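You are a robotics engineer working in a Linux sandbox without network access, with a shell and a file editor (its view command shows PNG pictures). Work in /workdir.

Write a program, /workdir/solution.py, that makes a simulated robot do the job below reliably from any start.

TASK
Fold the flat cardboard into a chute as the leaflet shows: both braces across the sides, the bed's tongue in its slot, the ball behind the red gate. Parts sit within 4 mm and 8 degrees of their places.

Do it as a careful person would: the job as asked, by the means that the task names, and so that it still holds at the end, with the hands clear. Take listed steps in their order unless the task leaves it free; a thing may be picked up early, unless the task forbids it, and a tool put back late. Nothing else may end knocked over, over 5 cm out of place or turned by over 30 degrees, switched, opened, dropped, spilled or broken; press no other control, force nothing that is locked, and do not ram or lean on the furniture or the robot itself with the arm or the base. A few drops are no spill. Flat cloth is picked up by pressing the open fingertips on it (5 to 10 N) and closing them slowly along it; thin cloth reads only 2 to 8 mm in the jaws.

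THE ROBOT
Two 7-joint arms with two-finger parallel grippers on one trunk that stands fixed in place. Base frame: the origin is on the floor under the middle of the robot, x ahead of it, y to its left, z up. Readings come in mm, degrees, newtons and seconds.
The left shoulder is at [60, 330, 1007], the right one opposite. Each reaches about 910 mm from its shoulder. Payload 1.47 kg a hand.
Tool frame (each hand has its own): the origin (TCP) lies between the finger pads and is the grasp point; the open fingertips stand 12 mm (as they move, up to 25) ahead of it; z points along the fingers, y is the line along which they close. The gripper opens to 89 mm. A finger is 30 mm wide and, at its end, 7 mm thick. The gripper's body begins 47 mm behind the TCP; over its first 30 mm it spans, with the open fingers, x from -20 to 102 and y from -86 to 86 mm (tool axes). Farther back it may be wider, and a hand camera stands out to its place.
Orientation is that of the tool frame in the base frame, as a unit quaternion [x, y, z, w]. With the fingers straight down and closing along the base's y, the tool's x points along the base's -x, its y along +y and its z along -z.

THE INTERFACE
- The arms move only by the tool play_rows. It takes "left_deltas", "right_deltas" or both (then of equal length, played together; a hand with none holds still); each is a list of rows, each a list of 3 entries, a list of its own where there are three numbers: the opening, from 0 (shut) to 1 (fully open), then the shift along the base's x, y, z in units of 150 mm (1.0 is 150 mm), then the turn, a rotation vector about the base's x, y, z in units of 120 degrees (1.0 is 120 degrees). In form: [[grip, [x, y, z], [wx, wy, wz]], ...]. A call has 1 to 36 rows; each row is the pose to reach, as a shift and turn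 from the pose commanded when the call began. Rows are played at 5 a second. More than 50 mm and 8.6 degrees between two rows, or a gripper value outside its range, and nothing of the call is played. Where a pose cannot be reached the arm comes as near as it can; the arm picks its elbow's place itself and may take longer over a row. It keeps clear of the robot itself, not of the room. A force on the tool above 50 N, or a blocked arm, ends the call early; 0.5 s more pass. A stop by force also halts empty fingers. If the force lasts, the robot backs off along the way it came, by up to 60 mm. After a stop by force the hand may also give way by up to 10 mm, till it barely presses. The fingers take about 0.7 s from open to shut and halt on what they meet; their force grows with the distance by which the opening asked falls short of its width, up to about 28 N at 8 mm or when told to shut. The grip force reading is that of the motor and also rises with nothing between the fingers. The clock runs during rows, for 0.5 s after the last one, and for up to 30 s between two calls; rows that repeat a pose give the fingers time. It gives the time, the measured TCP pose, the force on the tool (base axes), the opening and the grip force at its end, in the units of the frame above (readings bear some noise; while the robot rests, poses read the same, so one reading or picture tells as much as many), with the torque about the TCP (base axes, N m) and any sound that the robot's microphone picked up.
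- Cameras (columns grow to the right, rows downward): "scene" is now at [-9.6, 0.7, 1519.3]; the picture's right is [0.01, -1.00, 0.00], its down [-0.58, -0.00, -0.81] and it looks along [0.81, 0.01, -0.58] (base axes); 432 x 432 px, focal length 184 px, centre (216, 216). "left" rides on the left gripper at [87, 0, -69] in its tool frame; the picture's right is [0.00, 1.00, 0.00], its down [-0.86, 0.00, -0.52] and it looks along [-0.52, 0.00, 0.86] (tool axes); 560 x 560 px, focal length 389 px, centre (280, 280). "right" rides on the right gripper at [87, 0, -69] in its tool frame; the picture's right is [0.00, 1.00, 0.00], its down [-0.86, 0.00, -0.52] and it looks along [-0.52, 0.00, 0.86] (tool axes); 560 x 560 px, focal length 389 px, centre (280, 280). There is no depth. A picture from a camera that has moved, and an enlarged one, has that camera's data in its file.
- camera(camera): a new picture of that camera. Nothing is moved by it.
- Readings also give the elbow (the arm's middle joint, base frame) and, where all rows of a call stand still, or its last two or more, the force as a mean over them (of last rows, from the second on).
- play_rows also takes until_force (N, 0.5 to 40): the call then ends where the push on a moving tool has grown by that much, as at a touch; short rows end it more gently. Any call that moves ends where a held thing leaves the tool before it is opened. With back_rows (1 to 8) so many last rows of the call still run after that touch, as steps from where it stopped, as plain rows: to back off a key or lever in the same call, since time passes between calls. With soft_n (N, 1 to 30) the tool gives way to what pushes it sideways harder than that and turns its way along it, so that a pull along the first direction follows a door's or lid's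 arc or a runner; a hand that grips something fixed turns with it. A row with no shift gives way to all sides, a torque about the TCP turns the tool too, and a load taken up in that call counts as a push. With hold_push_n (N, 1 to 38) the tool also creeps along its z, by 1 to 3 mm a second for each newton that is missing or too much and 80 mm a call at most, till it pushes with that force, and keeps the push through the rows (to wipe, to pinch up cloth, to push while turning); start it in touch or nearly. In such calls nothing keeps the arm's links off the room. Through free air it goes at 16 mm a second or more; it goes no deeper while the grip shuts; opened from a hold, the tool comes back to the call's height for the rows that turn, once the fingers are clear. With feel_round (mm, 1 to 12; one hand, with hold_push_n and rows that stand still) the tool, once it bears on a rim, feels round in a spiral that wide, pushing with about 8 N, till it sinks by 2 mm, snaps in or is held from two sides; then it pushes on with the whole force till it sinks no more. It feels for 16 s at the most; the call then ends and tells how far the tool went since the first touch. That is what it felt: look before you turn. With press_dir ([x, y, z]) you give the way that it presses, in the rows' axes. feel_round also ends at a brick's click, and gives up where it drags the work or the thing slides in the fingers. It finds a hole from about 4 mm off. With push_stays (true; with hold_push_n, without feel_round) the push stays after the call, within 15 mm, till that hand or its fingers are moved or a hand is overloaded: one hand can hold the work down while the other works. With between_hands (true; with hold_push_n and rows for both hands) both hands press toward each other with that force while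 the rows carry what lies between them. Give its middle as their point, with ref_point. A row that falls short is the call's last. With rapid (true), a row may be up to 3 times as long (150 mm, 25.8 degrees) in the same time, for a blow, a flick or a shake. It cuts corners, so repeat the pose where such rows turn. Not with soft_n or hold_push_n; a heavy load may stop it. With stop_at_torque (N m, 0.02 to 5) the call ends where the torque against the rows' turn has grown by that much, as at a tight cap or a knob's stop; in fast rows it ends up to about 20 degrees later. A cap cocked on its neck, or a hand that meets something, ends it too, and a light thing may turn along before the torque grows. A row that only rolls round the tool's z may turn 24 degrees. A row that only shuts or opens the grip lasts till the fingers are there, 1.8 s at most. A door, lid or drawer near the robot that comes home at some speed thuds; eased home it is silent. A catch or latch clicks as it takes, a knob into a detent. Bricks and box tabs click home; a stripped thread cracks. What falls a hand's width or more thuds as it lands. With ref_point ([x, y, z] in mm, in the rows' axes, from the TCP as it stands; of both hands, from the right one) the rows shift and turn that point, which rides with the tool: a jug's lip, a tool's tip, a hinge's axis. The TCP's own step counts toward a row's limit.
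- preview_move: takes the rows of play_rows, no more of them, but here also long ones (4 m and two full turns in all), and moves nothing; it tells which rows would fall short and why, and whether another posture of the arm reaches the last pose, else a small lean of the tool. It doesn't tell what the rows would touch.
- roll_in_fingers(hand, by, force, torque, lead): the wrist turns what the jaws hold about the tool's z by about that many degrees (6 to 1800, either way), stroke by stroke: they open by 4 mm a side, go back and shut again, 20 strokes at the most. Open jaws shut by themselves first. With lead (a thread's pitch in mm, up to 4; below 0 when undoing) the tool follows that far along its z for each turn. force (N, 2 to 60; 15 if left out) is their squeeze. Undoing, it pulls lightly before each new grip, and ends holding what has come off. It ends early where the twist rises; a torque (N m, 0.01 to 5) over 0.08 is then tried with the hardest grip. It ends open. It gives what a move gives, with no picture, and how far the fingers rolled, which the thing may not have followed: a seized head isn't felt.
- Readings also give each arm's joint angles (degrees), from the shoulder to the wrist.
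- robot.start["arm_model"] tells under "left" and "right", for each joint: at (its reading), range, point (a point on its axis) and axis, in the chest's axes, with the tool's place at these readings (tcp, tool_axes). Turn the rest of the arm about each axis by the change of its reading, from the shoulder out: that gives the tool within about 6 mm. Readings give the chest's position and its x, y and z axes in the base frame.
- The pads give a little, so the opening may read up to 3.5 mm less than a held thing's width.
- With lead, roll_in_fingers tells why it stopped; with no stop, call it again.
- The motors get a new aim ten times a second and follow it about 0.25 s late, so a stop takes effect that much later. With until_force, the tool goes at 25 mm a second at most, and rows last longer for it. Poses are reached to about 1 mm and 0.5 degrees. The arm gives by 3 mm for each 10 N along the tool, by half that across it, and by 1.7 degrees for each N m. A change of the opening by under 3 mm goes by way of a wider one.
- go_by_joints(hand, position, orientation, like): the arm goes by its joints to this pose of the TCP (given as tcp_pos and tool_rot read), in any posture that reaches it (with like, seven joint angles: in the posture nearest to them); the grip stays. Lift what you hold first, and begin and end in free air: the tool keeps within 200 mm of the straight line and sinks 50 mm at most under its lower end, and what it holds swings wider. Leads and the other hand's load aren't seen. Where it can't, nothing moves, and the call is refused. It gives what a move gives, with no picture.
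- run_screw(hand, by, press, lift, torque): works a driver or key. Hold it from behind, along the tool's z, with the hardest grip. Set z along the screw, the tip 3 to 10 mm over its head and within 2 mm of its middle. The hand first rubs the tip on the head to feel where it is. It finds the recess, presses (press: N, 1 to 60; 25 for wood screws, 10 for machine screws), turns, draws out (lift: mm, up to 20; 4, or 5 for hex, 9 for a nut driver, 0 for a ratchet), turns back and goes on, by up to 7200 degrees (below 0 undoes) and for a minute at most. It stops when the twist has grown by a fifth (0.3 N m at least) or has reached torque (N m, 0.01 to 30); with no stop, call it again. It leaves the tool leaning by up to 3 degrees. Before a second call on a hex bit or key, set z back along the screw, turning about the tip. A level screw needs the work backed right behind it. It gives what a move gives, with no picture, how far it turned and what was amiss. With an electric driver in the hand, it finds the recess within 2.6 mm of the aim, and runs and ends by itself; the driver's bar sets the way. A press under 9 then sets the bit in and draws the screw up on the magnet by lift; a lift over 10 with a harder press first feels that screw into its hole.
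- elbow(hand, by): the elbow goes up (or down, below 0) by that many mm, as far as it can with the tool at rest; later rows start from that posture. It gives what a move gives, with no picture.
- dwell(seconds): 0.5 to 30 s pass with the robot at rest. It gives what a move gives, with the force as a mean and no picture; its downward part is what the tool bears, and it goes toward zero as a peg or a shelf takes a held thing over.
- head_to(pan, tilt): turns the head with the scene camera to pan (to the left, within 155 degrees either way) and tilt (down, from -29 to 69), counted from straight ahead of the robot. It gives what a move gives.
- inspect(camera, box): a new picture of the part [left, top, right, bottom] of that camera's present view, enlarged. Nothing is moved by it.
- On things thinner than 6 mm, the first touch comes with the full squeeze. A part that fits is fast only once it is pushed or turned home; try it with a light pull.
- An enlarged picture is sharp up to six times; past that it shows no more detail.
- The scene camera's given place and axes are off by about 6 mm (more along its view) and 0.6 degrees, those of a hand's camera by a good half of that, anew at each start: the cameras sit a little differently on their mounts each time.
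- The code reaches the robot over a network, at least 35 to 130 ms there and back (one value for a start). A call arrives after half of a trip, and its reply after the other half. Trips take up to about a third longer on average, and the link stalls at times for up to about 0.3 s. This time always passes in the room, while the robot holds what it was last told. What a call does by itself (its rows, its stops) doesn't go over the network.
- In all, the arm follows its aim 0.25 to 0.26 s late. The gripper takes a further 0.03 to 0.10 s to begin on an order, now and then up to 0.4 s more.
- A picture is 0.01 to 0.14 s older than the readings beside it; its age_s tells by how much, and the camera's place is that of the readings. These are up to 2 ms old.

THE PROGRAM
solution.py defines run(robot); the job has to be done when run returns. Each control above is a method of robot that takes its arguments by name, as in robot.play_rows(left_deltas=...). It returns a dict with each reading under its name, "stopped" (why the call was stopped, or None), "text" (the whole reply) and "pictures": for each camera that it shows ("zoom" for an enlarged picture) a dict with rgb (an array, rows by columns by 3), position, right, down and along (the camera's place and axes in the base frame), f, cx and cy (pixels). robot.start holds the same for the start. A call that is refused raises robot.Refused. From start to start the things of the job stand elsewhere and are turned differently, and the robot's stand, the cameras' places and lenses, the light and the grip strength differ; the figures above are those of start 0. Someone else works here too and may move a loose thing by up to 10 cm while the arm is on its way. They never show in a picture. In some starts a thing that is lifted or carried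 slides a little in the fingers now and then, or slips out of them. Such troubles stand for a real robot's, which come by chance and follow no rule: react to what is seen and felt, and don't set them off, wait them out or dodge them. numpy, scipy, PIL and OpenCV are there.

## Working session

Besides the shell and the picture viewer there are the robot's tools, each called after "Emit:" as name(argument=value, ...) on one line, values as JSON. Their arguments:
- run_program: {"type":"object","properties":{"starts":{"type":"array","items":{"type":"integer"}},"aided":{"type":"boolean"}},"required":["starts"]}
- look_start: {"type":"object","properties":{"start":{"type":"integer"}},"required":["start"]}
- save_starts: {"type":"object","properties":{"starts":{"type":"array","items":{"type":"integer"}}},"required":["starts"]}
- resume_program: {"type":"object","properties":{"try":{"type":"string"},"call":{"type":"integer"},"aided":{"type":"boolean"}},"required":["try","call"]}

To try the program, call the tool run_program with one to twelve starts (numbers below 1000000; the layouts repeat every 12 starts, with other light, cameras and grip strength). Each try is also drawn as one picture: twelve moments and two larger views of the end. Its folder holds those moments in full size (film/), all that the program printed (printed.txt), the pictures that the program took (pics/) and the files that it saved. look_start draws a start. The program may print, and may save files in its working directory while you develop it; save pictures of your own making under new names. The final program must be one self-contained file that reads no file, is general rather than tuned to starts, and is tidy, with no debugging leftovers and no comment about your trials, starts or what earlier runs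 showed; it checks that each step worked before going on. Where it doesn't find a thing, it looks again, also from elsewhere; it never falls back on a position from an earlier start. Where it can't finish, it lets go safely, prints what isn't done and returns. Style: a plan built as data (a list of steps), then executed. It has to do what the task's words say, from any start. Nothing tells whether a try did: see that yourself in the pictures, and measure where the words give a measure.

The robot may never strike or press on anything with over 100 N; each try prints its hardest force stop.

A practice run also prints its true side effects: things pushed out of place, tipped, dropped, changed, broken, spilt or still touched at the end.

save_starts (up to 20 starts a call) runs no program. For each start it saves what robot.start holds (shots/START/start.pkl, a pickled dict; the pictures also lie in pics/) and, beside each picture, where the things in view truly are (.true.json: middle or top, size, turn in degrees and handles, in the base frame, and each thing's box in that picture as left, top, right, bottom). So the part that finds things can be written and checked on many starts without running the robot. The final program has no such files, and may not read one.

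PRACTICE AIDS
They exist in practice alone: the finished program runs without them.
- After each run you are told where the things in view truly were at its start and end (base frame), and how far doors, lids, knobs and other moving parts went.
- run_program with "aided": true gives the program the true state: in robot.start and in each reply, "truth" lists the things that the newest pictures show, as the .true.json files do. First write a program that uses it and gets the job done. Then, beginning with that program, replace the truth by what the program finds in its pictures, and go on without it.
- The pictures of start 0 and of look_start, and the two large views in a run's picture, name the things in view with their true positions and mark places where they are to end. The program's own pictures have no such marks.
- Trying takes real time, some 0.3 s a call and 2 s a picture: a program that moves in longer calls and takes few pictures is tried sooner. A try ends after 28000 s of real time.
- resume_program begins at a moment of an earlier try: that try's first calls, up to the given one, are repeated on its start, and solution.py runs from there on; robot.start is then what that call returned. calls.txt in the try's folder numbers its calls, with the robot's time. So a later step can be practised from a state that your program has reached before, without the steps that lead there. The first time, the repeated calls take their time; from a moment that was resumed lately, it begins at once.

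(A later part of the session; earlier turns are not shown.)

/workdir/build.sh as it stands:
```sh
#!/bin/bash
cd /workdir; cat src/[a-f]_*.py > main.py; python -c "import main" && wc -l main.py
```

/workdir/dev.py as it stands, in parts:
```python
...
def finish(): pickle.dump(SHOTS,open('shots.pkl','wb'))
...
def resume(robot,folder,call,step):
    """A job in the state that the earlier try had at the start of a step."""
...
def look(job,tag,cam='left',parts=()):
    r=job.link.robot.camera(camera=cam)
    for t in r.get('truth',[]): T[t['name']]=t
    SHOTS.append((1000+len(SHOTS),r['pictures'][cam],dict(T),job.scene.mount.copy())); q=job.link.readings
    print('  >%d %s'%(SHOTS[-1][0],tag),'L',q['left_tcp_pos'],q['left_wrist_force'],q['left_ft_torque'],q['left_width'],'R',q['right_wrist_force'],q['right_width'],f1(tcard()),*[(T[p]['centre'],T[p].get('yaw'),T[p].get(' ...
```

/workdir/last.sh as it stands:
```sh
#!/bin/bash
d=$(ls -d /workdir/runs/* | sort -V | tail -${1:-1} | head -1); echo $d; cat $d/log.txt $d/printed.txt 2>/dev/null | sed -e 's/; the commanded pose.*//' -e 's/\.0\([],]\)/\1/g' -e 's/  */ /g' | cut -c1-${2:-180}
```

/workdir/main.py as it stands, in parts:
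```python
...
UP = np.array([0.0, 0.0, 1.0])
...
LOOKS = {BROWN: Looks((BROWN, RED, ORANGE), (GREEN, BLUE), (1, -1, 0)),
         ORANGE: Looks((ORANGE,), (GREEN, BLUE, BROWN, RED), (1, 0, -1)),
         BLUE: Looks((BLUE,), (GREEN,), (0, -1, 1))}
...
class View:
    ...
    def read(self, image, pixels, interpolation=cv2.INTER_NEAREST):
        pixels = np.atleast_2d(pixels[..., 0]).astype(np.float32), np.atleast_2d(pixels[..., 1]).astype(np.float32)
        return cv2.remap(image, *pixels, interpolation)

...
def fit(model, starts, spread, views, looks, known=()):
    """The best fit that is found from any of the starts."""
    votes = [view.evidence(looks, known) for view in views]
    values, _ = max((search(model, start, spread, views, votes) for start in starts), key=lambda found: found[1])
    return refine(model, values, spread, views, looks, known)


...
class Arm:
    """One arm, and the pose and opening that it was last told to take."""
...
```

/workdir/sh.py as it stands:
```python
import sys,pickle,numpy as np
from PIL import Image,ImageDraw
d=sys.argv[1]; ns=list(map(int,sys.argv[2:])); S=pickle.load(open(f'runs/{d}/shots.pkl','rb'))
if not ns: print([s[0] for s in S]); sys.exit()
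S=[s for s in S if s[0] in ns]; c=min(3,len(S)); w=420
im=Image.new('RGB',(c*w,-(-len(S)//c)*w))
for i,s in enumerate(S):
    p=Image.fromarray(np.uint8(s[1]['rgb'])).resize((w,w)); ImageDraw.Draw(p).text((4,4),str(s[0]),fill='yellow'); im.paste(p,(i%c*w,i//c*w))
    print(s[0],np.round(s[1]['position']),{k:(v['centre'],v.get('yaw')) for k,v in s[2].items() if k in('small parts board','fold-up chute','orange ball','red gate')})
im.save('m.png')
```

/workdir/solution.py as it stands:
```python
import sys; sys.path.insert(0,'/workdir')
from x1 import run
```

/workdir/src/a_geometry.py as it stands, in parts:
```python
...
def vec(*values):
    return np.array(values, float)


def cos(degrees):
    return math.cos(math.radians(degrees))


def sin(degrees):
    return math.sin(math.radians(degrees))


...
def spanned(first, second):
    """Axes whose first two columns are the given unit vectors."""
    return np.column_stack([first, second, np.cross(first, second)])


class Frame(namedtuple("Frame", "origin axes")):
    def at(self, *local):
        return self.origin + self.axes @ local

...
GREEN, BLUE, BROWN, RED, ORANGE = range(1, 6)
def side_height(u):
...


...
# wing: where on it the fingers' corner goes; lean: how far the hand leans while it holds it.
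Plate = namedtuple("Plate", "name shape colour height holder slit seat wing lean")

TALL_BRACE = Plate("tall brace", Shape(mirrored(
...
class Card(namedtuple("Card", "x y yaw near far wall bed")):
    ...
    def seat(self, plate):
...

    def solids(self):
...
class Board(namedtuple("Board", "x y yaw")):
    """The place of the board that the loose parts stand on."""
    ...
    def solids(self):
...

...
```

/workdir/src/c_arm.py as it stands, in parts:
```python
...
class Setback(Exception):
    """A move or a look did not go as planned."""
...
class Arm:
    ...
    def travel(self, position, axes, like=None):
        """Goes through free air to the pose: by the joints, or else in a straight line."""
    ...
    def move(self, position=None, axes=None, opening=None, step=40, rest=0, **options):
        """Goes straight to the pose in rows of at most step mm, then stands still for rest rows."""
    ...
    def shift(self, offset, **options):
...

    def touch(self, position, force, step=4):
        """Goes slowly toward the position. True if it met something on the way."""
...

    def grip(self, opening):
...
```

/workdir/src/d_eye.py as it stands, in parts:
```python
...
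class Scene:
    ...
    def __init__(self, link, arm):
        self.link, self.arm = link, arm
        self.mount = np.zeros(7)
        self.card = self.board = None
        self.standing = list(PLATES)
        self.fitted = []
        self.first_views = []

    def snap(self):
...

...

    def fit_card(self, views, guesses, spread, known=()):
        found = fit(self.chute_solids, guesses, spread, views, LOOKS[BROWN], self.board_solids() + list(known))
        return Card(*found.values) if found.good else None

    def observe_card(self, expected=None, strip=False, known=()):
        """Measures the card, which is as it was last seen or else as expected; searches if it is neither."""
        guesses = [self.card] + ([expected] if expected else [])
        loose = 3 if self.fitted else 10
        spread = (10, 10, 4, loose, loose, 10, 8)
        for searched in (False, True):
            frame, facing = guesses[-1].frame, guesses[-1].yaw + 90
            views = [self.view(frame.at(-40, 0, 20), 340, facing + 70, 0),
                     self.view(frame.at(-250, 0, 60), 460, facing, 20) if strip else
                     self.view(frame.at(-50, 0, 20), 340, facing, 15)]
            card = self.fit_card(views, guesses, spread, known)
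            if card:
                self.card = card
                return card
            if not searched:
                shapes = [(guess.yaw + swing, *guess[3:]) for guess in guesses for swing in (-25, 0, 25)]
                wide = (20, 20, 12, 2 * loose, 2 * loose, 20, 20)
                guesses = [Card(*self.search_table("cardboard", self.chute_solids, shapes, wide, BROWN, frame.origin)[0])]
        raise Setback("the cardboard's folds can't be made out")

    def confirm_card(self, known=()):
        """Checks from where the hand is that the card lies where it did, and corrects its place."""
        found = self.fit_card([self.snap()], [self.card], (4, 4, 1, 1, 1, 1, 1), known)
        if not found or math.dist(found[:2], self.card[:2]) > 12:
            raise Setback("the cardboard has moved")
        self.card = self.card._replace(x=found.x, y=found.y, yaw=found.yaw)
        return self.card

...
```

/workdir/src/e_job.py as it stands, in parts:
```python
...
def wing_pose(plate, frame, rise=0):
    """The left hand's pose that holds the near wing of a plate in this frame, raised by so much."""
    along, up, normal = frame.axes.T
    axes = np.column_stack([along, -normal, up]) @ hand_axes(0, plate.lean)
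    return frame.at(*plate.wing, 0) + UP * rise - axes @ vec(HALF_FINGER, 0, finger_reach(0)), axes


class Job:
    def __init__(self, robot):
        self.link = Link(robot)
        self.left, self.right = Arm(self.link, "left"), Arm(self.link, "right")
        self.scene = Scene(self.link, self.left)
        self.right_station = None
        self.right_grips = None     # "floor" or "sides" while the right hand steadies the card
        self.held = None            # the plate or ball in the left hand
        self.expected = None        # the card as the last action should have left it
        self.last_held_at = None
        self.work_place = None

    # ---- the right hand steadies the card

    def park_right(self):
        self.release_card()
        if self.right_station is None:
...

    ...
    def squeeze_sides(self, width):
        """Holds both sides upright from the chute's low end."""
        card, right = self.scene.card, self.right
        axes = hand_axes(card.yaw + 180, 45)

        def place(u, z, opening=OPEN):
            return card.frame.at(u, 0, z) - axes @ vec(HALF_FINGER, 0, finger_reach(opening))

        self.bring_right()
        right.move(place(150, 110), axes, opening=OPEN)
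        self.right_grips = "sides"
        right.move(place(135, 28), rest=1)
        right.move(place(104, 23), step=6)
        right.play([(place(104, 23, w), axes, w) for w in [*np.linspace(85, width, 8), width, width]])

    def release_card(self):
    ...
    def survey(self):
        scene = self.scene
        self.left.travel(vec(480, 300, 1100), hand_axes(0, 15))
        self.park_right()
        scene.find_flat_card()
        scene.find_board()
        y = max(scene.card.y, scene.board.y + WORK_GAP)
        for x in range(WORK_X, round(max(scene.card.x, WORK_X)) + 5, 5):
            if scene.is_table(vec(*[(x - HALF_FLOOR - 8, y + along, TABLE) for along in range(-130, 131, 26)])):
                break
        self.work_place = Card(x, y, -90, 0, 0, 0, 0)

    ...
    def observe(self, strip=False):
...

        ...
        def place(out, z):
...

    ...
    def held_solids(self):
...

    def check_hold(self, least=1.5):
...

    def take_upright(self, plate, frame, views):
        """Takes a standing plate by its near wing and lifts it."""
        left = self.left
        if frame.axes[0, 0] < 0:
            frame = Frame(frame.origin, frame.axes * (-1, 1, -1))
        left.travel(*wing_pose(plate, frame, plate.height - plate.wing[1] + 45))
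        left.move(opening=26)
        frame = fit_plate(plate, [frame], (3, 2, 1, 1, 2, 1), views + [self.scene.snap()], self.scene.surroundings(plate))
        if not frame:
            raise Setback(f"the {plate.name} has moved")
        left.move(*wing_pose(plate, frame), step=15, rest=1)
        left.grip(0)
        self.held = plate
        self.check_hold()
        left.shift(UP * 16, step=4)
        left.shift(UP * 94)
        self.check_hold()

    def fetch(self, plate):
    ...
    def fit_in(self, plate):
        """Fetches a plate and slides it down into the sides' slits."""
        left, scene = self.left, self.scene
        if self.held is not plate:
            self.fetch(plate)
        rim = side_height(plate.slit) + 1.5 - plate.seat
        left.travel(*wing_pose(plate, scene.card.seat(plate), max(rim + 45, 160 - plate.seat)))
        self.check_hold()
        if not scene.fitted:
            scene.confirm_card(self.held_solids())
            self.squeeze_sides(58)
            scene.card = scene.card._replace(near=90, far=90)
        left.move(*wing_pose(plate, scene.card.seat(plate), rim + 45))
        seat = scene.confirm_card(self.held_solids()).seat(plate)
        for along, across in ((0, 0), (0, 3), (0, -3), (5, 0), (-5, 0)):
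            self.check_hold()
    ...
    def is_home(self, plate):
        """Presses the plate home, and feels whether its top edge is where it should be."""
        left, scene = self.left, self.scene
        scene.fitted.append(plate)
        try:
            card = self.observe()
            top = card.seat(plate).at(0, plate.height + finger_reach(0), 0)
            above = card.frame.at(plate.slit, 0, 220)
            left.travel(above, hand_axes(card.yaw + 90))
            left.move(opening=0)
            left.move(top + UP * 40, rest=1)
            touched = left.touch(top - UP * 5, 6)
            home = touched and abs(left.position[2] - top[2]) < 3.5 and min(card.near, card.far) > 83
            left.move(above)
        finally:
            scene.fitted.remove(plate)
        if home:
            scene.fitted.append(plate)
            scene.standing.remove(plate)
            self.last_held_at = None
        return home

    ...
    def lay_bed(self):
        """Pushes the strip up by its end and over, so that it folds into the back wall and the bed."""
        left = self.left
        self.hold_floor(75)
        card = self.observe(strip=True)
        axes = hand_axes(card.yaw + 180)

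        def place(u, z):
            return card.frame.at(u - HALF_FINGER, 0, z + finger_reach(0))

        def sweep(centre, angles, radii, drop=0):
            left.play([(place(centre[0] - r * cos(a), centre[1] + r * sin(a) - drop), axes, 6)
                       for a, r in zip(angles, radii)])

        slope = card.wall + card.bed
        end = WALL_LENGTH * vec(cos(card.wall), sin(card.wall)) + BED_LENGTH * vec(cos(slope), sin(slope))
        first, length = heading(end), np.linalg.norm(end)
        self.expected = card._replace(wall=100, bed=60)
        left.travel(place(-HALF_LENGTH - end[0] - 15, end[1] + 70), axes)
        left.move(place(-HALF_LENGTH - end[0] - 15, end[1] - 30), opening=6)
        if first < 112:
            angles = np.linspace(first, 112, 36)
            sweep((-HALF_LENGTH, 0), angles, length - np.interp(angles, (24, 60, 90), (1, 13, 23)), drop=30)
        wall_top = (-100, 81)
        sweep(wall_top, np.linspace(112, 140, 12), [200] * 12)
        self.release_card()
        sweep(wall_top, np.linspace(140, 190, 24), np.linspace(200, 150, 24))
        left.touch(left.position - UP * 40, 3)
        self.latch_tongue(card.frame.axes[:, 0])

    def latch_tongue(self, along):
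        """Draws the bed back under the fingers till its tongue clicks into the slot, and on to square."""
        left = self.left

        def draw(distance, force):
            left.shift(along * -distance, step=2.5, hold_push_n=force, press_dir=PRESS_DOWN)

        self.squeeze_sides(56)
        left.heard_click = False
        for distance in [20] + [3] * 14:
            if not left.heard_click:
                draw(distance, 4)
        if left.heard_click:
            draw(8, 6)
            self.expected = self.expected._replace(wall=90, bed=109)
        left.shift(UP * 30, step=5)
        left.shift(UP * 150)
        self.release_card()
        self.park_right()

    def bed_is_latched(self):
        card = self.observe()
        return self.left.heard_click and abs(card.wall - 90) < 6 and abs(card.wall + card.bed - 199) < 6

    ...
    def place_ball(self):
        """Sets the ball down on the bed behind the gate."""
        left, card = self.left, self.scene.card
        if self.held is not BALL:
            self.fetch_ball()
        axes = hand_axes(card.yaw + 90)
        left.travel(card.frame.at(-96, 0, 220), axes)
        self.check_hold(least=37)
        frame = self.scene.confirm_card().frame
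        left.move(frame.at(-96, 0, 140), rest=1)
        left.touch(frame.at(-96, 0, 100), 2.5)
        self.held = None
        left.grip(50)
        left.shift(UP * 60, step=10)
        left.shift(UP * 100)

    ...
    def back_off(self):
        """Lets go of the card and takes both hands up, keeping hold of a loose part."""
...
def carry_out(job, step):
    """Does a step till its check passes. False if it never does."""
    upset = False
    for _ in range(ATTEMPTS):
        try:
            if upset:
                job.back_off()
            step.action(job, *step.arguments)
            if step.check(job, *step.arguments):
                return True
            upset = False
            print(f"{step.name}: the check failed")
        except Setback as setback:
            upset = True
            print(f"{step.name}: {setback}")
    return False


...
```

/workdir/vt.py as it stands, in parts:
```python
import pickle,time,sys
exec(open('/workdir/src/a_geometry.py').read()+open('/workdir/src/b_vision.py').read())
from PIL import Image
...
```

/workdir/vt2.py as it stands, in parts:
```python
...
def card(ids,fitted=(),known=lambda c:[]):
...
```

Emit:
resume_program(try="049_start10", call=286, aided=true)

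```text
start 10: the program ran to its end; ended at 537 s after 21 calls; force stops 0; side effects: fr gate is still touched; picture: runs/050_start10/film.png
truly, at the start (base frame, mm): fold-up chute middle [623.0, 193.0, 741.0], turned -88.0 degrees; tall brace middle [662.0, -77.0, 785.0], turned -2.0 degrees; low brace middle [670.0, -7.0, 767.0], turned -2.0 degrees; red gate middle [540.0, -2.0, 784.0], turned -2.0 degrees; orange ball middle [542.0, -72.0, 771.0], turned -92.0 degrees; yellow towel middle [575.0, -311.0, 768.0]; small parts board middle [603.0, -39.0, 751.0], turned -92.0 degrees; fold-up chute near side middle [552.0, 215.0, 741.0], turned to 0.0 degrees (shut 90.0, open 0.0); fold-up chute back wall middle [617.0, 365.0, 741.0], turned to -0.0 degrees (shut 90.0, open 0.0); fold-up chute far side middle [692.0, 219.0, 741.0], turned to 0.0 degrees (shut 90.0, open 0.0)
truly, at the end (base frame, mm): fold-up chute middle [572.0, 321.0, 741.0], turned -90.0 degrees; tall brace middle [572.0, 422.0, 777.0], turned 0.0 degrees; red gate middle [539.0, -4.0, 828.0], turned -2.0 degrees; orange ball middle [542.0, -74.0, 771.0], turned -92.0 degrees; small parts board middle [603.0, -40.0, 751.0], turned -91.0 degrees; yellow towel middle [575.0, -311.0, 768.0]; fold-up chute near side middle [543.0, 346.0, 783.0], turned to 89.5 degrees (shut 90.0, open 0.0); fold-up chute far side middle [601.0, 346.0, 783.0], turned to 88.1 degrees (shut 90.0, open 0.0)
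truly, parts that move: fold-up chute near side turns from 90 (shut) to 0 (open) degrees: 0 at the start, 0 to 125.8 on the way, 89.5 at the end; fold-up chute back wall turns from 90 (shut) to 0 (open) degrees: -0 at the start, -0 to 112.1 on the way, 70.1 at the end; fold-up chute far side turns from 90 (shut) to 0 (open) degrees: 0 at the start, 0 to 121.6 on the way, 88.1 at the end; fold-up chute long bed turns from 109 (shut) to 0 (open) degrees: 0 at the start, -2.3 to 92.2 on the way, 58 at the end
```

```bash
cd /workdir; ./last.sh 1 250
```

```text
/workdir/runs/050_start10
 >1000 at L [485.2, -1.5, 789.9] [0, -0.6, 0] [0.01, -0.04, 0.03] 25.5 R [-0.4, -0.3, 0.1] 72.2 [572.0 321.0 -90.0 89.5 88.1 92.9 58] ([539, -2, 784], -2, 0) ([603, -39, 751], -92, 0)
 >1001 grip L [485.2, -1.5, 789.8] [0.1, 0.6, 0.7] [-0.01, 0.02, 0.05] 3.4 R [0.2, -0.2, -0.4] 72.2 [572.0 321.0 -90.0 89.5 88.1 92.9 58] ([539, -3, 784], -1, 1) ([603, -40, 751], -91, 0)
 >1002 up L [484.8, -1.4, 794] [-0.7, -0.1, 0.5] [0, -0.02, 0.02] 2.7 R [1.1, -0.3, -1] 72.2 [572.0 321.0 -90.0 89.5 88.1 92.9 58] ([539, -3, 788], -1, 1) ([603, -40, 751], -91, 0)
 >1003 up L [485.2, -1.1, 797.9] [0, 0, -0.5] [-0.03, -0.02, -0.01] 2.7 R [0.2, 0.6, 0.3] 72.2 [572.0 321.0 -90.0 89.5 88.1 92.9 58] ([540, -3, 793], -2, 2) ([603, -40, 751], -91, 0)
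 >1004 up L [485.2, -2.1, 801.8] [-0.1, -0.2, -0.2] [-0.03, 0, -0.01] 2.7 R [-0.1, 0.9, 0.6] 72.2 [572.0 321.0 -90.0 89.5 88.1 92.9 58] ([540, -4, 796], -2, 2) ([603, -40, 751], -91, 0)
 >1005 up L [485.1, -1.1, 805.7] [-0.7, 0.1, 0.9] [0.01, 0.02, 0.03] 2.7 R [-1, -0.3, 0] 72.2 [572.0 321.0 -90.0 89.5 88.1 92.9 58] ([539, -3, 800], -2, 2) ([603, -40, 751], -91, 0)
 >1006 up L [485.1, -1.6, 809.6] [0.5, -0.2, 0.3] [-0.04, 0.02, 0.01] 2.7 R [-0.5, -0.5, 0.6] 72.2 [572.0 321.0 -90.0 89.5 88.1 92.9 58] ([540, -3, 804], -2, 2) ([603, -40, 751], -91, 0)
 >1007 up L [485.3, -1.6, 813.6] [-0.1, 0, 0.8] [0, 0.03, -0.01] 2.7 R [0.4, 0.1, 0] 72.2 [572.0 321.0 -90.0 89.5 88.1 92.9 58] ([540, -3, 808], -2, 2) ([603, -40, 751], -91, 0)
 >1008 up L [485.2, -2.4, 823.3] [0.3, 0.1, -0.4] [-0.03, 0.01, -0.02] 2.7 R [-0.3, -0.5, -0.1] 72.2 [572.0 321.0 -90.0 89.5 88.1 92.9 58] ([540, -4, 818], -2, 2) ([603, -40, 751], -91, 0)
 >1009 up L [485, -2.5, 833.6] [0.1, 0, 1] [-0.01, -0.01, 0.03] 2.7 R [0.4, -0.1, -0.4] 72.2 [572.0 321.0 -90.0 89.5 88.1 92.9 58] ([539, -4, 828], -2, 2) ([603, -40, 751], -91, 0)
```

```bash
cd /workdir; cat > x1.py <<'E'
from dev import *
def run(robot):
    job=resume(robot,'049_start10',187,7); L=job.left
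    try:
        play=M.Arm.play
        def pl(s,poses,**k):
            r=play(s,poses,**k); look(job,s.name+str(len(poses))+str(list(k)[:1]),'right' if job.right_grips!='floor' else 'left'); return r
        M.Arm.play=pl
        job.lay_bed()
    finally: finish()
E
```

```text
(no output)
```

Emit:
resume_program(try="049_start10", call=187, aided=true)

```text
start 10: the program ran to its end; ended at 427 s after 64 calls; force stops 0; side effects: none; picture: runs/051_start10/film.png
truly, at the start (base frame, mm): fold-up chute middle [623.0, 193.0, 741.0], turned -88.0 degrees; tall brace middle [662.0, -77.0, 785.0], turned -2.0 degrees; low brace middle [670.0, -7.0, 767.0], turned -2.0 degrees; red gate middle [540.0, -2.0, 784.0], turned -2.0 degrees; orange ball middle [542.0, -72.0, 771.0], turned -92.0 degrees; yellow towel middle [575.0, -311.0, 768.0]; small parts board middle [603.0, -39.0, 751.0], turned -92.0 degrees; fold-up chute near side middle [552.0, 215.0, 741.0], turned to 0.0 degrees (shut 90.0, open 0.0); fold-up chute back wall middle [617.0, 365.0, 741.0], turned to -0.0 degrees (shut 90.0, open 0.0); fold-up chute far side middle [692.0, 219.0, 741.0], turned to 0.0 degrees (shut 90.0, open 0.0)
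truly, at the end (base frame, mm): tall brace middle [564.0, 397.0, 777.0], turned 0.0 degrees; orange ball middle [542.0, -72.0, 771.0], turned -92.0 degrees; fold-up chute long bed middle [564.0, 303.0, 785.0], turned to 106.2 degrees (shut 109.0, open 0.0); fold-up chute far side middle [593.0, 322.0, 783.0], turned to 88.4 degrees (shut 90.0, open 0.0); fold-up chute near side middle [536.0, 322.0, 783.0], turned to 89.2 degrees (shut 90.0, open 0.0); yellow towel middle [575.0, -311.0, 768.0]; small parts board middle [603.0, -39.0, 751.0], turned -92.0 degrees; chute leaflet middle [973.0, 367.0, 873.0], turned -89.0 degrees
truly, parts that move: fold-up chute near side turns from 90 (shut) to 0 (open) degrees: 0 at the start, 0 to 125.8 on the way, 89.2 at the end; fold-up chute back wall turns from 90 (shut) to 0 (open) degrees: -0 at the start, -0 to 112 on the way, 92.7 at the end; fold-up chute far side turns from 90 (shut) to 0 (open) degrees: 0 at the start, 0 to 121.6 on the way, 88.4 at the end; fold-up chute long bed turns from 109 (shut) to 0 (open) degrees: 0 at the start, -2.3 to 106.4 on the way, 106.2 at the end
```

```bash
cd /workdir; ./last.sh 1 210 | sed -e 's/\] \[[^]]*\] \([0-9.]*\) R/] \1 R/'
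```

```text
/workdir/runs/051_start10
 >1000 right7[] L [560.3, 272.9, 959.2] [-0.1, 1, -0.4] 0.1 R [0.7, -0.1, 0.1] 0.2 [561.0 283.0 -90.0 89.2 88.4 25.2 -1.5]
 >1001 right3[] L [560.3, 273, 959.2] [-0.7, 0.5, 0] 0.1 R [-0.2, 1.2, 0.1] 0.2 [561.0 283.0 -90.0 89.2 88.4 25.2 -1.5]
 >1002 right5['until_force'] L [560.3, 273, 959.2] [0.8, 0.3, 0.6] 0.1 R [-0.5, 0.1, 1.1] 0.2 [561.0 284.0 -90.0 89.2 88.4 25.3 -1.5]
 #4 touch right True left [0.4 0.6 10.3]
 >1003 right5['hold_push_n'] L [559.9, 272.6, 959.5] [1.1, -0.3, -1] 0.1 R [-8, -7.7, 26.1] 0.2 [563.0 286.0 -90.0 89.2 88.4 25.3 -1.4]
 #11 observe_card [564.7 286.7 -90.1 89.4 88.6 27.7 -5.3] err [0.7 -0.3 -0.1 0.2 0.2 2.4 -3.9] s0.96 n682
 >1006 left3[] L [566.5, 765.6, 876.7] [0.2, -0.6, 1.4] 4.7 R [-5.6, -6.2, 26.9] 0.2 [564.0 288.0 -90.0 89.2 88.4 25.3 -1.4]
 >1007 left36[] L [564.4, 309.7, 1035.3] [1, -0.6, 0.4] 3.4 R [-5.5, -5, 26.7] 0.2 [565.0 288.0 -90.0 89.2 88.4 109.6 7.5]
 >1008 left12[] L [564.9, 247.9, 974] [0.4, 0.6, 0.4] 2.1 R [-3.9, -4.8, 27.7] 0.2 [565.0 288.0 -90.0 89.2 88.4 112.0 28.3]
 >1009 right5[] L [564.9, 248.6, 973.7] [0.6, 0.6, 1] 3.8 R [1.1, 0.6, -0.3] 0.2 [563.0 287.0 -90.0 89.2 88.4 112.0 28]
 >1010 right5[] L [565, 248.6, 973.7] [0.2, -0.4, 0.1] 3.9 R [-1.2, 0.4, 0] 0.2 [563.0 287.0 -90.0 89.2 88.4 112.0 28.1]
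 >1011 left24[] L [564.8, 253.3, 819.6] [0.5, 0.6, 0.4] 1.9 R [0.3, -0.4, 0.4] 0.2 [562.0 296.0 -90.0 89.2 88.4 112.0 80]
 >1012 left10['until_force'] L [565.6, 253.6, 806.6] [-0.4, -0.2, 0.2] 1.2 R [0, 0.1, 0.1] 0.2 [563.0 297.0 -91.0 89.2 88.4 112.0 85.5]
 #20 touch left True left [0.9 -0.4 27.2]
 >1013 right2[] L [564.7, 253.6, 806.8] [-0.2, -0.7, 0.1] 1.6 R [0.1, -0.1, -0.5] 88.6 [562.0 297.0 -91.0 89.2 88.4 112.0 85.4]
 >1014 right4[] L [564.8, 253.6, 806.8] [-0.7, -1.1, 0] 1.2 R [0.7, 0.6, -0.2] 88.6 [562.0 298.0 -91.0 89.2 88.4 112.0 85.4]
 >1015 right6[] L [564.8, 253.7, 806.8] [-0.7, 0, -0.3] 1.2 R [0.8, 0.9, -0.3] 88.6 [562.0 298.0 -91.0 89.2 88.3 112.0 85.4]
 >1016 right10[] L [564.8, 253.7, 806.8] [-0.2, -0.2, -0.2] 4.6 R [-0.3, 0.4, -0.1] 58.8 [564.0 297.0 -90.0 91.0 91.0 112.0 85.5]
 >1017 left9['hold_push_n'] L [565.9, 271.4, 809.4] [-0.1, -2.2, 5] 1.8 R [0.3, 2.3, 0.2] 58.8 [564.0 298.0 -90.0 91.0 90.9 103.9 94.5]
 >1018 left2['hold_push_n'] L [565.9, 273.2, 810.1] [-1, -4.8, 5.6] 1.1 R [0.2, 1.9, -0.8] 58.8 [564.0 299.0 -90.0 90.9 90.9 102.9 95.5]
 >1019 left2['hold_push_n'] L [565.5, 276.2, 810.6] [-2.3, -4.7, 5.7] 1.1 R [0.5, 2.9, 0.7] 58.8 [564.0 299.0 -90.0 90.9 90.9 101.1 97.2]
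 >1020 left2['hold_push_n'] L [565.7, 279.6, 811.4] [-1.8, -5.2, 6.8] 1.1 R [0.4, 3.3, 0.3] 58.8 [564.0 299.0 -90.0 90.9 90.9 98.9 99.3]
 >1021 left2['hold_push_n'] L [565.9, 284, 812.1] [-1.8, -3.8, 6.2] 0.9 R [-0.2, 3.8, 0] 58.8 [564.0 299.0 -90.0 90.9 90.9 96.1 102.1]
 >1022 left2['hold_push_n'] L [565.7, 287.1, 812.5] [0.1, -1.5, 3.1] 0.9 R [0.3, 3, -0.1] 58.8 [564.0 299.0 -90.0 90.9 90.9 93.9 104.4]
 ! #31 heard: click
 >1023 left2['hold_push_n'] L [565.5, 289.7, 811.5] [-0.9, -3.1, 3.8] 2.0 R [0, 3.3, -0.4] 58.8 [564.0 298.0 -90.0 90.9 90.9 93.1 105.9]
 >1024 left4['hold_push_n'] L [566, 294.4, 812.2] [-0.9, -7.8, 6.4] 0.9 R [0.8, 4.1, 0.6] 58.8 [565.0 300.0 -90.0 90.9 90.9 92.8 106.4]
 >1025 left6[] L [565.1, 299.9, 838.9] [-0.5, 0.2, 0] 4.8 R [-0.5, 0, -0.1] 58.8 [565.0 298.0 -90.0 90.9 90.9 92.7 106.2]
 >1026 left4[] L [565.2, 299.2, 987.6] [-0.7, -0.7, 0] 4.8 R [0.3, -0.1, 0] 58.8 [564.0 298.0 -90.0 90.9 90.9 92.7 106.2]
 >1027 right2[] L [565.7, 299.1, 988] [-0.1, 0.3, 0.8] 4.8 R [0.3, 0, 0.3] 72.2 [564.0 298.0 -90.0 89.2 88.4 92.7 106.2]
 >1028 right3[] L [565.7, 298.9, 988.1] [-0.1, -0.4, 0.3] 4.8 R [0.9, -0.9, 0.1] 72.2 [564.0 298.0 -90.0 89.2 88.4 92.7 106.2]
```

```bash
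cd /workdir; python - <<'E'
s=open('src/e_job.py').read()
s=s.replace("""        sweep(wall_top, np.linspace(112, 140, 12), [200] * 12)
        self.release_card()
        sweep(wall_top, np.linspace(140, 190, 24), np.linspace(200, 150, 24))
        left.touch(left.position - UP * 40, 3)
""","""        sweep(wall_top, np.linspace(112, 140, 16), np.linspace(200, 150, 16))
        self.release_card()
        sweep(wall_top, np.linspace(140, 190, 20), [150] * 20)
        left.touch(left.position - UP * 40, 3)
        self.scene.card = card._replace(wall=112, bed=85)
        self.scene.confirm_card(tolerance=25)
""")
s=s.replace("draw(8, 6)","draw(12, 6)")
open('src/e_job.py','w').write(s)
s=open('src/d_eye.py').read()
s=s.replace("""    def confirm_card(self, known=()):""","""    def confirm_card(self, known=(), tolerance=12):""")
s=s.replace("""(4, 4, 1, 1, 1, 1, 1), known)
        if not found or math.dist(found[:2], self.card[:2]) > 12:""","""(tolerance / 3, tolerance / 3, 1, 1, 1, 1, 1), known)
        if not found or math.dist(found[:2], self.card[:2]) > tolerance:""")
open('src/d_eye.py','w').write(s)
E
./build.sh
```

```text
1227 main.py
```

Emit:
resume_program(try="049_start10", call=187, aided=true)

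```text
start 10: the program ran to its end; ended at 437 s after 80 calls; force stops 0; side effects: none; picture: runs/052_start10/film.png
truly, at the start (base frame, mm): fold-up chute middle [623.0, 193.0, 741.0], turned -88.0 degrees; tall brace middle [662.0, -77.0, 785.0], turned -2.0 degrees; low brace middle [670.0, -7.0, 767.0], turned -2.0 degrees; red gate middle [540.0, -2.0, 784.0], turned -2.0 degrees; orange ball middle [542.0, -72.0, 771.0], turned -92.0 degrees; yellow towel middle [575.0, -311.0, 768.0]; small parts board middle [603.0, -39.0, 751.0], turned -92.0 degrees; fold-up chute near side middle [552.0, 215.0, 741.0], turned to 0.0 degrees (shut 90.0, open 0.0); fold-up chute back wall middle [617.0, 365.0, 741.0], turned to -0.0 degrees (shut 90.0, open 0.0); fold-up chute far side middle [692.0, 219.0, 741.0], turned to 0.0 degrees (shut 90.0, open 0.0)
truly, at the end (base frame, mm): tall brace middle [564.0, 388.0, 776.0], turned 0.0 degrees; orange ball middle [542.0, -72.0, 771.0], turned -92.0 degrees; fold-up chute long bed middle [563.0, 298.0, 785.0], turned to 109.9 degrees (shut 109.0, open 0.0); fold-up chute far side middle [592.0, 312.0, 783.0], turned to 88.4 degrees (shut 90.0, open 0.0); fold-up chute near side middle [535.0, 313.0, 783.0], turned to 89.2 degrees (shut 90.0, open 0.0); yellow towel middle [575.0, -311.0, 768.0]; small parts board middle [603.0, -39.0, 751.0], turned -92.0 degrees; chute leaflet middle [973.0, 367.0, 873.0], turned -89.0 degrees
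truly, parts that move: fold-up chute near side turns from 90 (shut) to 0 (open) degrees: 0 at the start, 0 to 90.9 on the way, 89.2 at the end; fold-up chute back wall turns from 90 (shut) to 0 (open) degrees: -0 at the start, -0 to 112.2 on the way, 89 at the end; fold-up chute far side turns from 90 (shut) to 0 (open) degrees: 0 at the start, 0 to 90.4 on the way, 88.4 at the end; fold-up chute long bed turns from 109 (shut) to 0 (open) degrees: -1.5 at the start, -1.5 to 110 on the way, 109.9 at the end
```

```bash
cd /workdir; ./last.sh 1 210 | sed -e 's/\] \[[^]]*\] \([0-9.]*\) R/] \1 R/' | tail -n +8; python sh.py 052_start10
```

```text
 >1006 left3[] L [565.6, 765, 873.3] [-0.2, -0.4, -0.9] 4.8 R [-6.1, -5.1, 27.1] 0.2 [565.0 287.0 -90.0 89.2 88.4 25.2 -1.4]
 >1007 left36[] L [564.4, 309.1, 1035.3] [1, -0.6, 0.4] 2.6 R [-6, -4.2, 26.7] 0.2 [565.0 287.0 -90.0 89.2 88.4 109.5 7.6]
 >1008 left16[] L [565, 285.8, 941.8] [-0.4, 0.6, 0.4] 1.4 R [-4.6, -3.7, 27] 0.2 [565.0 288.0 -90.0 89.2 88.4 112.0 28.4]
 >1009 right5[] L [565.6, 286, 941.7] [0.1, -0.1, 0.9] 3.8 R [1, -0.1, 0.3] 0.2 [563.0 285.0 -90.0 89.2 88.4 112.0 27.8]
 >1010 right5[] L [565.5, 286, 941.7] [-0.4, 1, -0.1] 4.2 R [-0.6, -0.1, -0.8] 0.2 [563.0 283.0 -90.0 89.2 88.4 112.0 27.3]
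 >1011 left20[] L [565.7, 253.2, 818.6] [-0.2, -0.1, 0.4] 1.3 R [0.5, 0, 0.3] 0.2 [562.0 283.0 -91.0 89.2 88.4 112.0 81.8]
 >1012 left10['until_force'] L [565.8, 252.8, 810.8] [0.3, 0.2, 0.9] 2.5 R [-0.3, 0.3, 0.3] 0.2 [562.0 283.0 -91.0 89.2 88.4 112.0 85.5]
 #20 touch left True left [0.6 -0.6 31.4]
 #22 confirm_card [563.4 284.2 -90.5 89.2 88.6 112.3 85.3] err [1.4 0.2 0.5 -0.0 0.2 0.3 -0.1] s0.90 n76
 >1014 right2[] L [565.8, 253.8, 810.9] [0.3, -0.4, 0] 2.0 R [0.3, 0.3, 0.3] 88.7 [562.0 285.0 -91.0 89.2 88.4 112.0 85.3]
 >1015 right4[] L [565.7, 253.9, 811] [-0.3, -0.1, -0.3] 2.0 R [-0.5, 0.5, 0.7] 88.7 [562.0 286.0 -91.0 89.2 88.4 112.0 85.1]
 >1016 right6[] L [565.7, 253.8, 811] [0, 0.4, 0.8] 2.3 R [-0.5, 0.6, -0.7] 88.7 [562.0 287.0 -91.0 89.2 88.4 112.0 85]
 >1017 right10[] L [565.7, 253.8, 810.9] [-0.9, -0.3, 0.1] 1.0 R [-0.9, 0.2, 0.2] 58.7 [563.0 289.0 -90.0 90.9 90.3 112.2 84.6]
 >1018 left8['hold_push_n'] L [566.1, 271.9, 812.8] [0.5, -3.2, 4.4] 1.0 R [-0.2, 2.9, -0.2] 58.7 [563.0 288.0 -90.0 90.8 90.4 102.4 95.9]
 >1019 left2['hold_push_n'] L [565.9, 274.7, 813.5] [-0.6, -3.7, 5.5] 1.0 R [-0.3, 2.6, 0.7] 58.7 [563.0 288.0 -90.0 90.8 90.4 100.6 97.7]
 >1020 left2['hold_push_n'] L [566, 278.2, 814.3] [-0.2, -3.8, 6.2] 1.0 R [0.2, 1.8, -0.8] 58.7 [563.0 288.0 -90.0 90.8 90.4 98.3 99.8]
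 >1021 left2['hold_push_n'] L [566.2, 282.9, 815] [1.3, -0.3, 3.3] 0.8 R [0.2, 2.5, -0.9] 58.7 [563.0 288.0 -90.0 90.8 90.4 95.3 102.9]
 >1022 left2['hold_push_n'] L [565.5, 286.2, 814.2] [0.9, 0.1, 1.3] 1.3 R [-1.2, 1.9, 0.3] 58.7 [563.0 288.0 -90.0 90.8 90.4 93.1 105.8]
 >1023 left2['hold_push_n'] L [565.4, 286.5, 813.8] [-1, -3.1, 4.9] 1.3 R [-0.6, 2.2, 0.3] 58.7 [563.0 288.0 -90.0 90.8 90.4 93.1 105.8]
 >1024 left2['hold_push_n'] L [565.7, 288.2, 814] [0, -4.9, 4.5] 0.7 R [-0.2, 3.4, 0] 58.7 [563.0 289.0 -90.0 90.8 90.4 93.1 105.9]
 >1025 left2['hold_push_n'] L [566.1, 291.6, 815.3] [-1.1, -5.6, 6.1] 2.7 R [1.2, 3.1, 0.2] 58.7 [563.0 289.0 -90.0 90.8 90.4 93.1 106]
 >1026 left2['hold_push_n'] L [566.2, 293.9, 815.9] [-0.3, -6.5, 5.8] 1.1 R [1.2, 4, 1] 58.7 [563.0 290.0 -90.0 90.8 90.4 93.0 106.1]
 >1027 left2['hold_push_n'] L [566.3, 296.9, 816.8] [-0.6, -4.8, 5.5] 0.6 R [0.4, 4.1, 0.5] 58.7 [563.0 290.0 -90.0 90.8 90.4 92.9 106.2]
 >1028 left2['hold_push_n'] L [566.2, 299.9, 817.3] [-0.5, -6.5, 5.6] 0.6 R [0.3, 3.7, 0.8] 58.7 [563.0 290.0 -90.0 90.8 90.4 92.3 106.9]
 >1029 left2['hold_push_n'] L [566.5, 303, 817.9] [-0.8, -6.4, 4.4] 0.6 R [1.4, 4.3, 0.4] 58.7 [563.0 290.0 -90.0 90.8 90.4 91.4 107.8]
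 >1030 left2['hold_push_n'] L [566, 306.5, 818.8] [0.4, -5.7, 5.6] 0.6 R [-0.2, 3.8, 0.9] 58.7 [563.0 290.0 -90.0 90.8 90.4 90.6 108.6]
 >1031 left2['hold_push_n'] L [566.4, 309.3, 819.3] [0.3, -5.2, 4.6] 0.3 R [-0.2, 3.8, 0.7] 58.7 [563.0 290.0 -90.0 90.8 90.4 89.9 109.3]
 >1032 left2['hold_push_n'] L [566.2, 311.7, 819.9] [-0.3, -6.2, 5.3] 1.0 R [0.6, 3.9, 1] 58.7 [563.0 290.0 -90.0 90.8 90.4 89.3 110]
 >1033 left6[] L [565.9, 316.4, 847.5] [-0.1, -0.4, -0.9] 4.8 R [-0.2, -0.9, 0.3] 58.7 [563.0 288.0 -90.0 90.8 90.4 89.0 109.9]
 >1034 left4[] L [565.8, 315.4, 995.5] [0.3, 1, -0.5] 4.8 R [-0.1, 0.8, -0.5] 58.7 [563.0 288.0 -90.0 90.8 90.4 89.0 109.9]
 >1035 right2[] L [566.1, 315.2, 996.8] [-0.3, 0.1, 0] 4.8 R [0.7, -0.8, -1.2] 72.6 [563.0 288.0 -90.0 89.2 88.4 89.0 109.9]
 >1036 right3[] L [566.2, 314.9, 996.9] [-0.1, 0.5, -0.2] 4.8 R [-0.5, -0.4, -0.6] 72.6 [563.0 288.0 -90.0 89.2 88.4 89.0 109.9]
[1000, 1001, 1002, 1003, 8, 11, 1006, 1007, 1008, 1009, 1010, 1011, 1012, 22, 1014, 1015, 1016, 1017, 1018, 1019, 1020, 1021, 1022, 1023, 1024, 1025, 1026, 1027, 1028, 1029, 1030, 1031, 1032, 1033, 1034, 1035, 1036]
```

```bash
cd /workdir; python - <<'E'
s=open('src/e_job.py').read()
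def rep(a,b,cnt=1):
    global s
    assert s.count(a)>=1,a
    s=s.replace(a,b)
rep("""        right.move(place(104, 23), step=6)
        right.play([(place(104, 23, w), axes, w)""","""        right.move(place(101, 23), step=6)
        right.play([(place(101, 23, w), axes, w)""")
rep("""        for distance in [20] + [3] * 14:
            if not left.heard_click:
                draw(distance, 4)
        if left.heard_click:
            draw(12, 6)
            self.expected = self.expected._replace(wall=90, bed=109)
""","""        for distance in [25] + [4] * 7:
            if not left.heard_click:
                draw(distance, 4)
        draw(18, 5)
        self.scene.card = self.scene.card._replace(wall=90, bed=109)
""")
rep("""        self.expected = card._replace(wall=100, bed=60)""","""        self.expected = card._replace(wall=71, bed=60)""")
rep("""        return self.left.heard_click and abs(card.wall - 90) < 6 and abs(card.wall + card.bed - 199) < 6""",
"""        self.scene.latched = abs(card.wall - 90) < 7 and abs(card.wall + card.bed - 199) < 5
        return self.scene.latched""")
rep("""        left.move(*wing_pose(plate, frame), step=15, rest=1)
        left.grip(0)
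        self.held = plate
        self.check_hold()
        left.shift(UP * 16, step=4)
        left.shift(UP * 94)
        self.check_hold()
""","""        along, up, normal = frame.axes.T
        if abs(normal[2]) < sin(6):
            # A plate that is held askew, or leaning away from the board's middle, jams in its holder.
            normal = unit(normal * (1, 1, 0))
            normal = unit(normal - UP * sin(0.5) * np.sign(normal @ (self.scene.board.frame.origin - frame.origin)))
            along = unit(along - normal * (along @ normal))
            axes = spanned(along, np.cross(normal, along))
            frame = Frame(frame.at(0, plate.wing[1], 0) - axes[:, 1] * plate.wing[1], axes)
        left.move(*wing_pose(plate, frame), step=15, rest=1)
        left.grip(0)
        self.held = plate
        self.check_hold()
        left.shift(UP * 16, step=4)
        left.shift(UP * 14)
        if self.scene.board_rise(self.held_solids(), 30) > 10:
            left.shift(UP * -30, step=4)
            self.held = None
            raise Setback(f"the {plate.name} sticks in its holder")
        left.shift(UP * 80)
        self.check_hold()
""")
rep("""        left.travel(*wing_pose(plate, scene.card.seat(plate), max(rim + 45, 160 - plate.seat)))""",
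"""        left.move(*wing_pose(plate, scene.card.seat(plate), max(rim + 45, 140 - plate.seat)))""")
rep("""        rim = side_height(plate.slit) + 1.5 - plate.seat
""","""        rim = plate.drop
""")
rep("""        left, scene = self.left, self.scene
        scene.fitted.append(plate)
""","""        left, scene = self.left, self.scene
        if self.held is plate:
            self.observe()
            return False
        scene.fitted.append(plate)
""")
rep("""            above = card.frame.at(plate.slit, 0, 220)
""","""            above = card.frame.at(plate.slit, 0, 230)
""")
rep("""            left.move(top + UP * 40, rest=1)
""","""            left.move(top + UP * (plate.drop + 15), rest=1)
""")
rep("""        left.travel(card.frame.at(-96, 0, 220), axes)
""","""        left.move(card.frame.at(-96, 0, 220), axes)
""")
rep("""        self.park_right()
        if self.scene.card:
            self.observe()
""","""        self.park_right()
""")
rep("""                job.back_off()
            step.action""","""                job.back_off()
                if step.check(job, *step.arguments):
                    return True
            step.action""")
open('src/e_job.py','w').write(s)

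s=open('src/a_geometry.py').read()
rep("""Plate = namedtuple("Plate", "name shape colour height holder slit seat wing lean")
""","""class Plate(namedtuple("Plate", "name shape colour height holder slit seat wing lean")):
    @property
    def drop(self):
        \"\"\"How far its lower edge sinks from the sides' rim to its seat.\"\"\"
        return side_height(self.slit) + 1.5 - self.seat

""")
rep("""def cos(degrees):""","""def unit(vector):
    return vector / np.linalg.norm(vector)


def cos(degrees):""")
open('src/a_geometry.py','w').write(s)

s=open('src/d_eye.py').read()
rep("""        self.fitted = []
""","""        self.fitted = []
        self.latched = False
""")
rep("""        loose = 3 if self.fitted else 10
        spread = (10, 10, 4, loose, loose, 10, 8)
""","""        sides, strip_folds = 3 if self.fitted else 10, 0.5 if self.latched else 9
        spread = (10, 10, 4, sides, sides, strip_folds, strip_folds)
""")
rep("""                wide = (20, 20, 12, 2 * loose, 2 * loose, 20, 20)
""","""                wide = 2 * vec(*spread)
""")
rep("""    def fit_card(self""","""    def board_rise(self, held, likely):
        \"\"\"How far the board is off the table, seen from where the hand is.\"\"\"
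        def model(values):
            return [(shape, Frame(frame.origin + UP * values[3], frame.axes)) for shape, frame in Board(*values[:3]).solids()]

        found = fit(model, [(*self.board, 0), (*self.board, likely)], (3, 3, 1, 4), [self.snap()], LOOKS[BLUE], held)
        return found.values[3] if found.good else 0

    def fit_card(self""")
open('src/d_eye.py','w').write(s)
E
./build.sh; echo "import sys; sys.path.insert(0,'/workdir')
from dev import run" > solution.py
```

```text
1261 main.py
```

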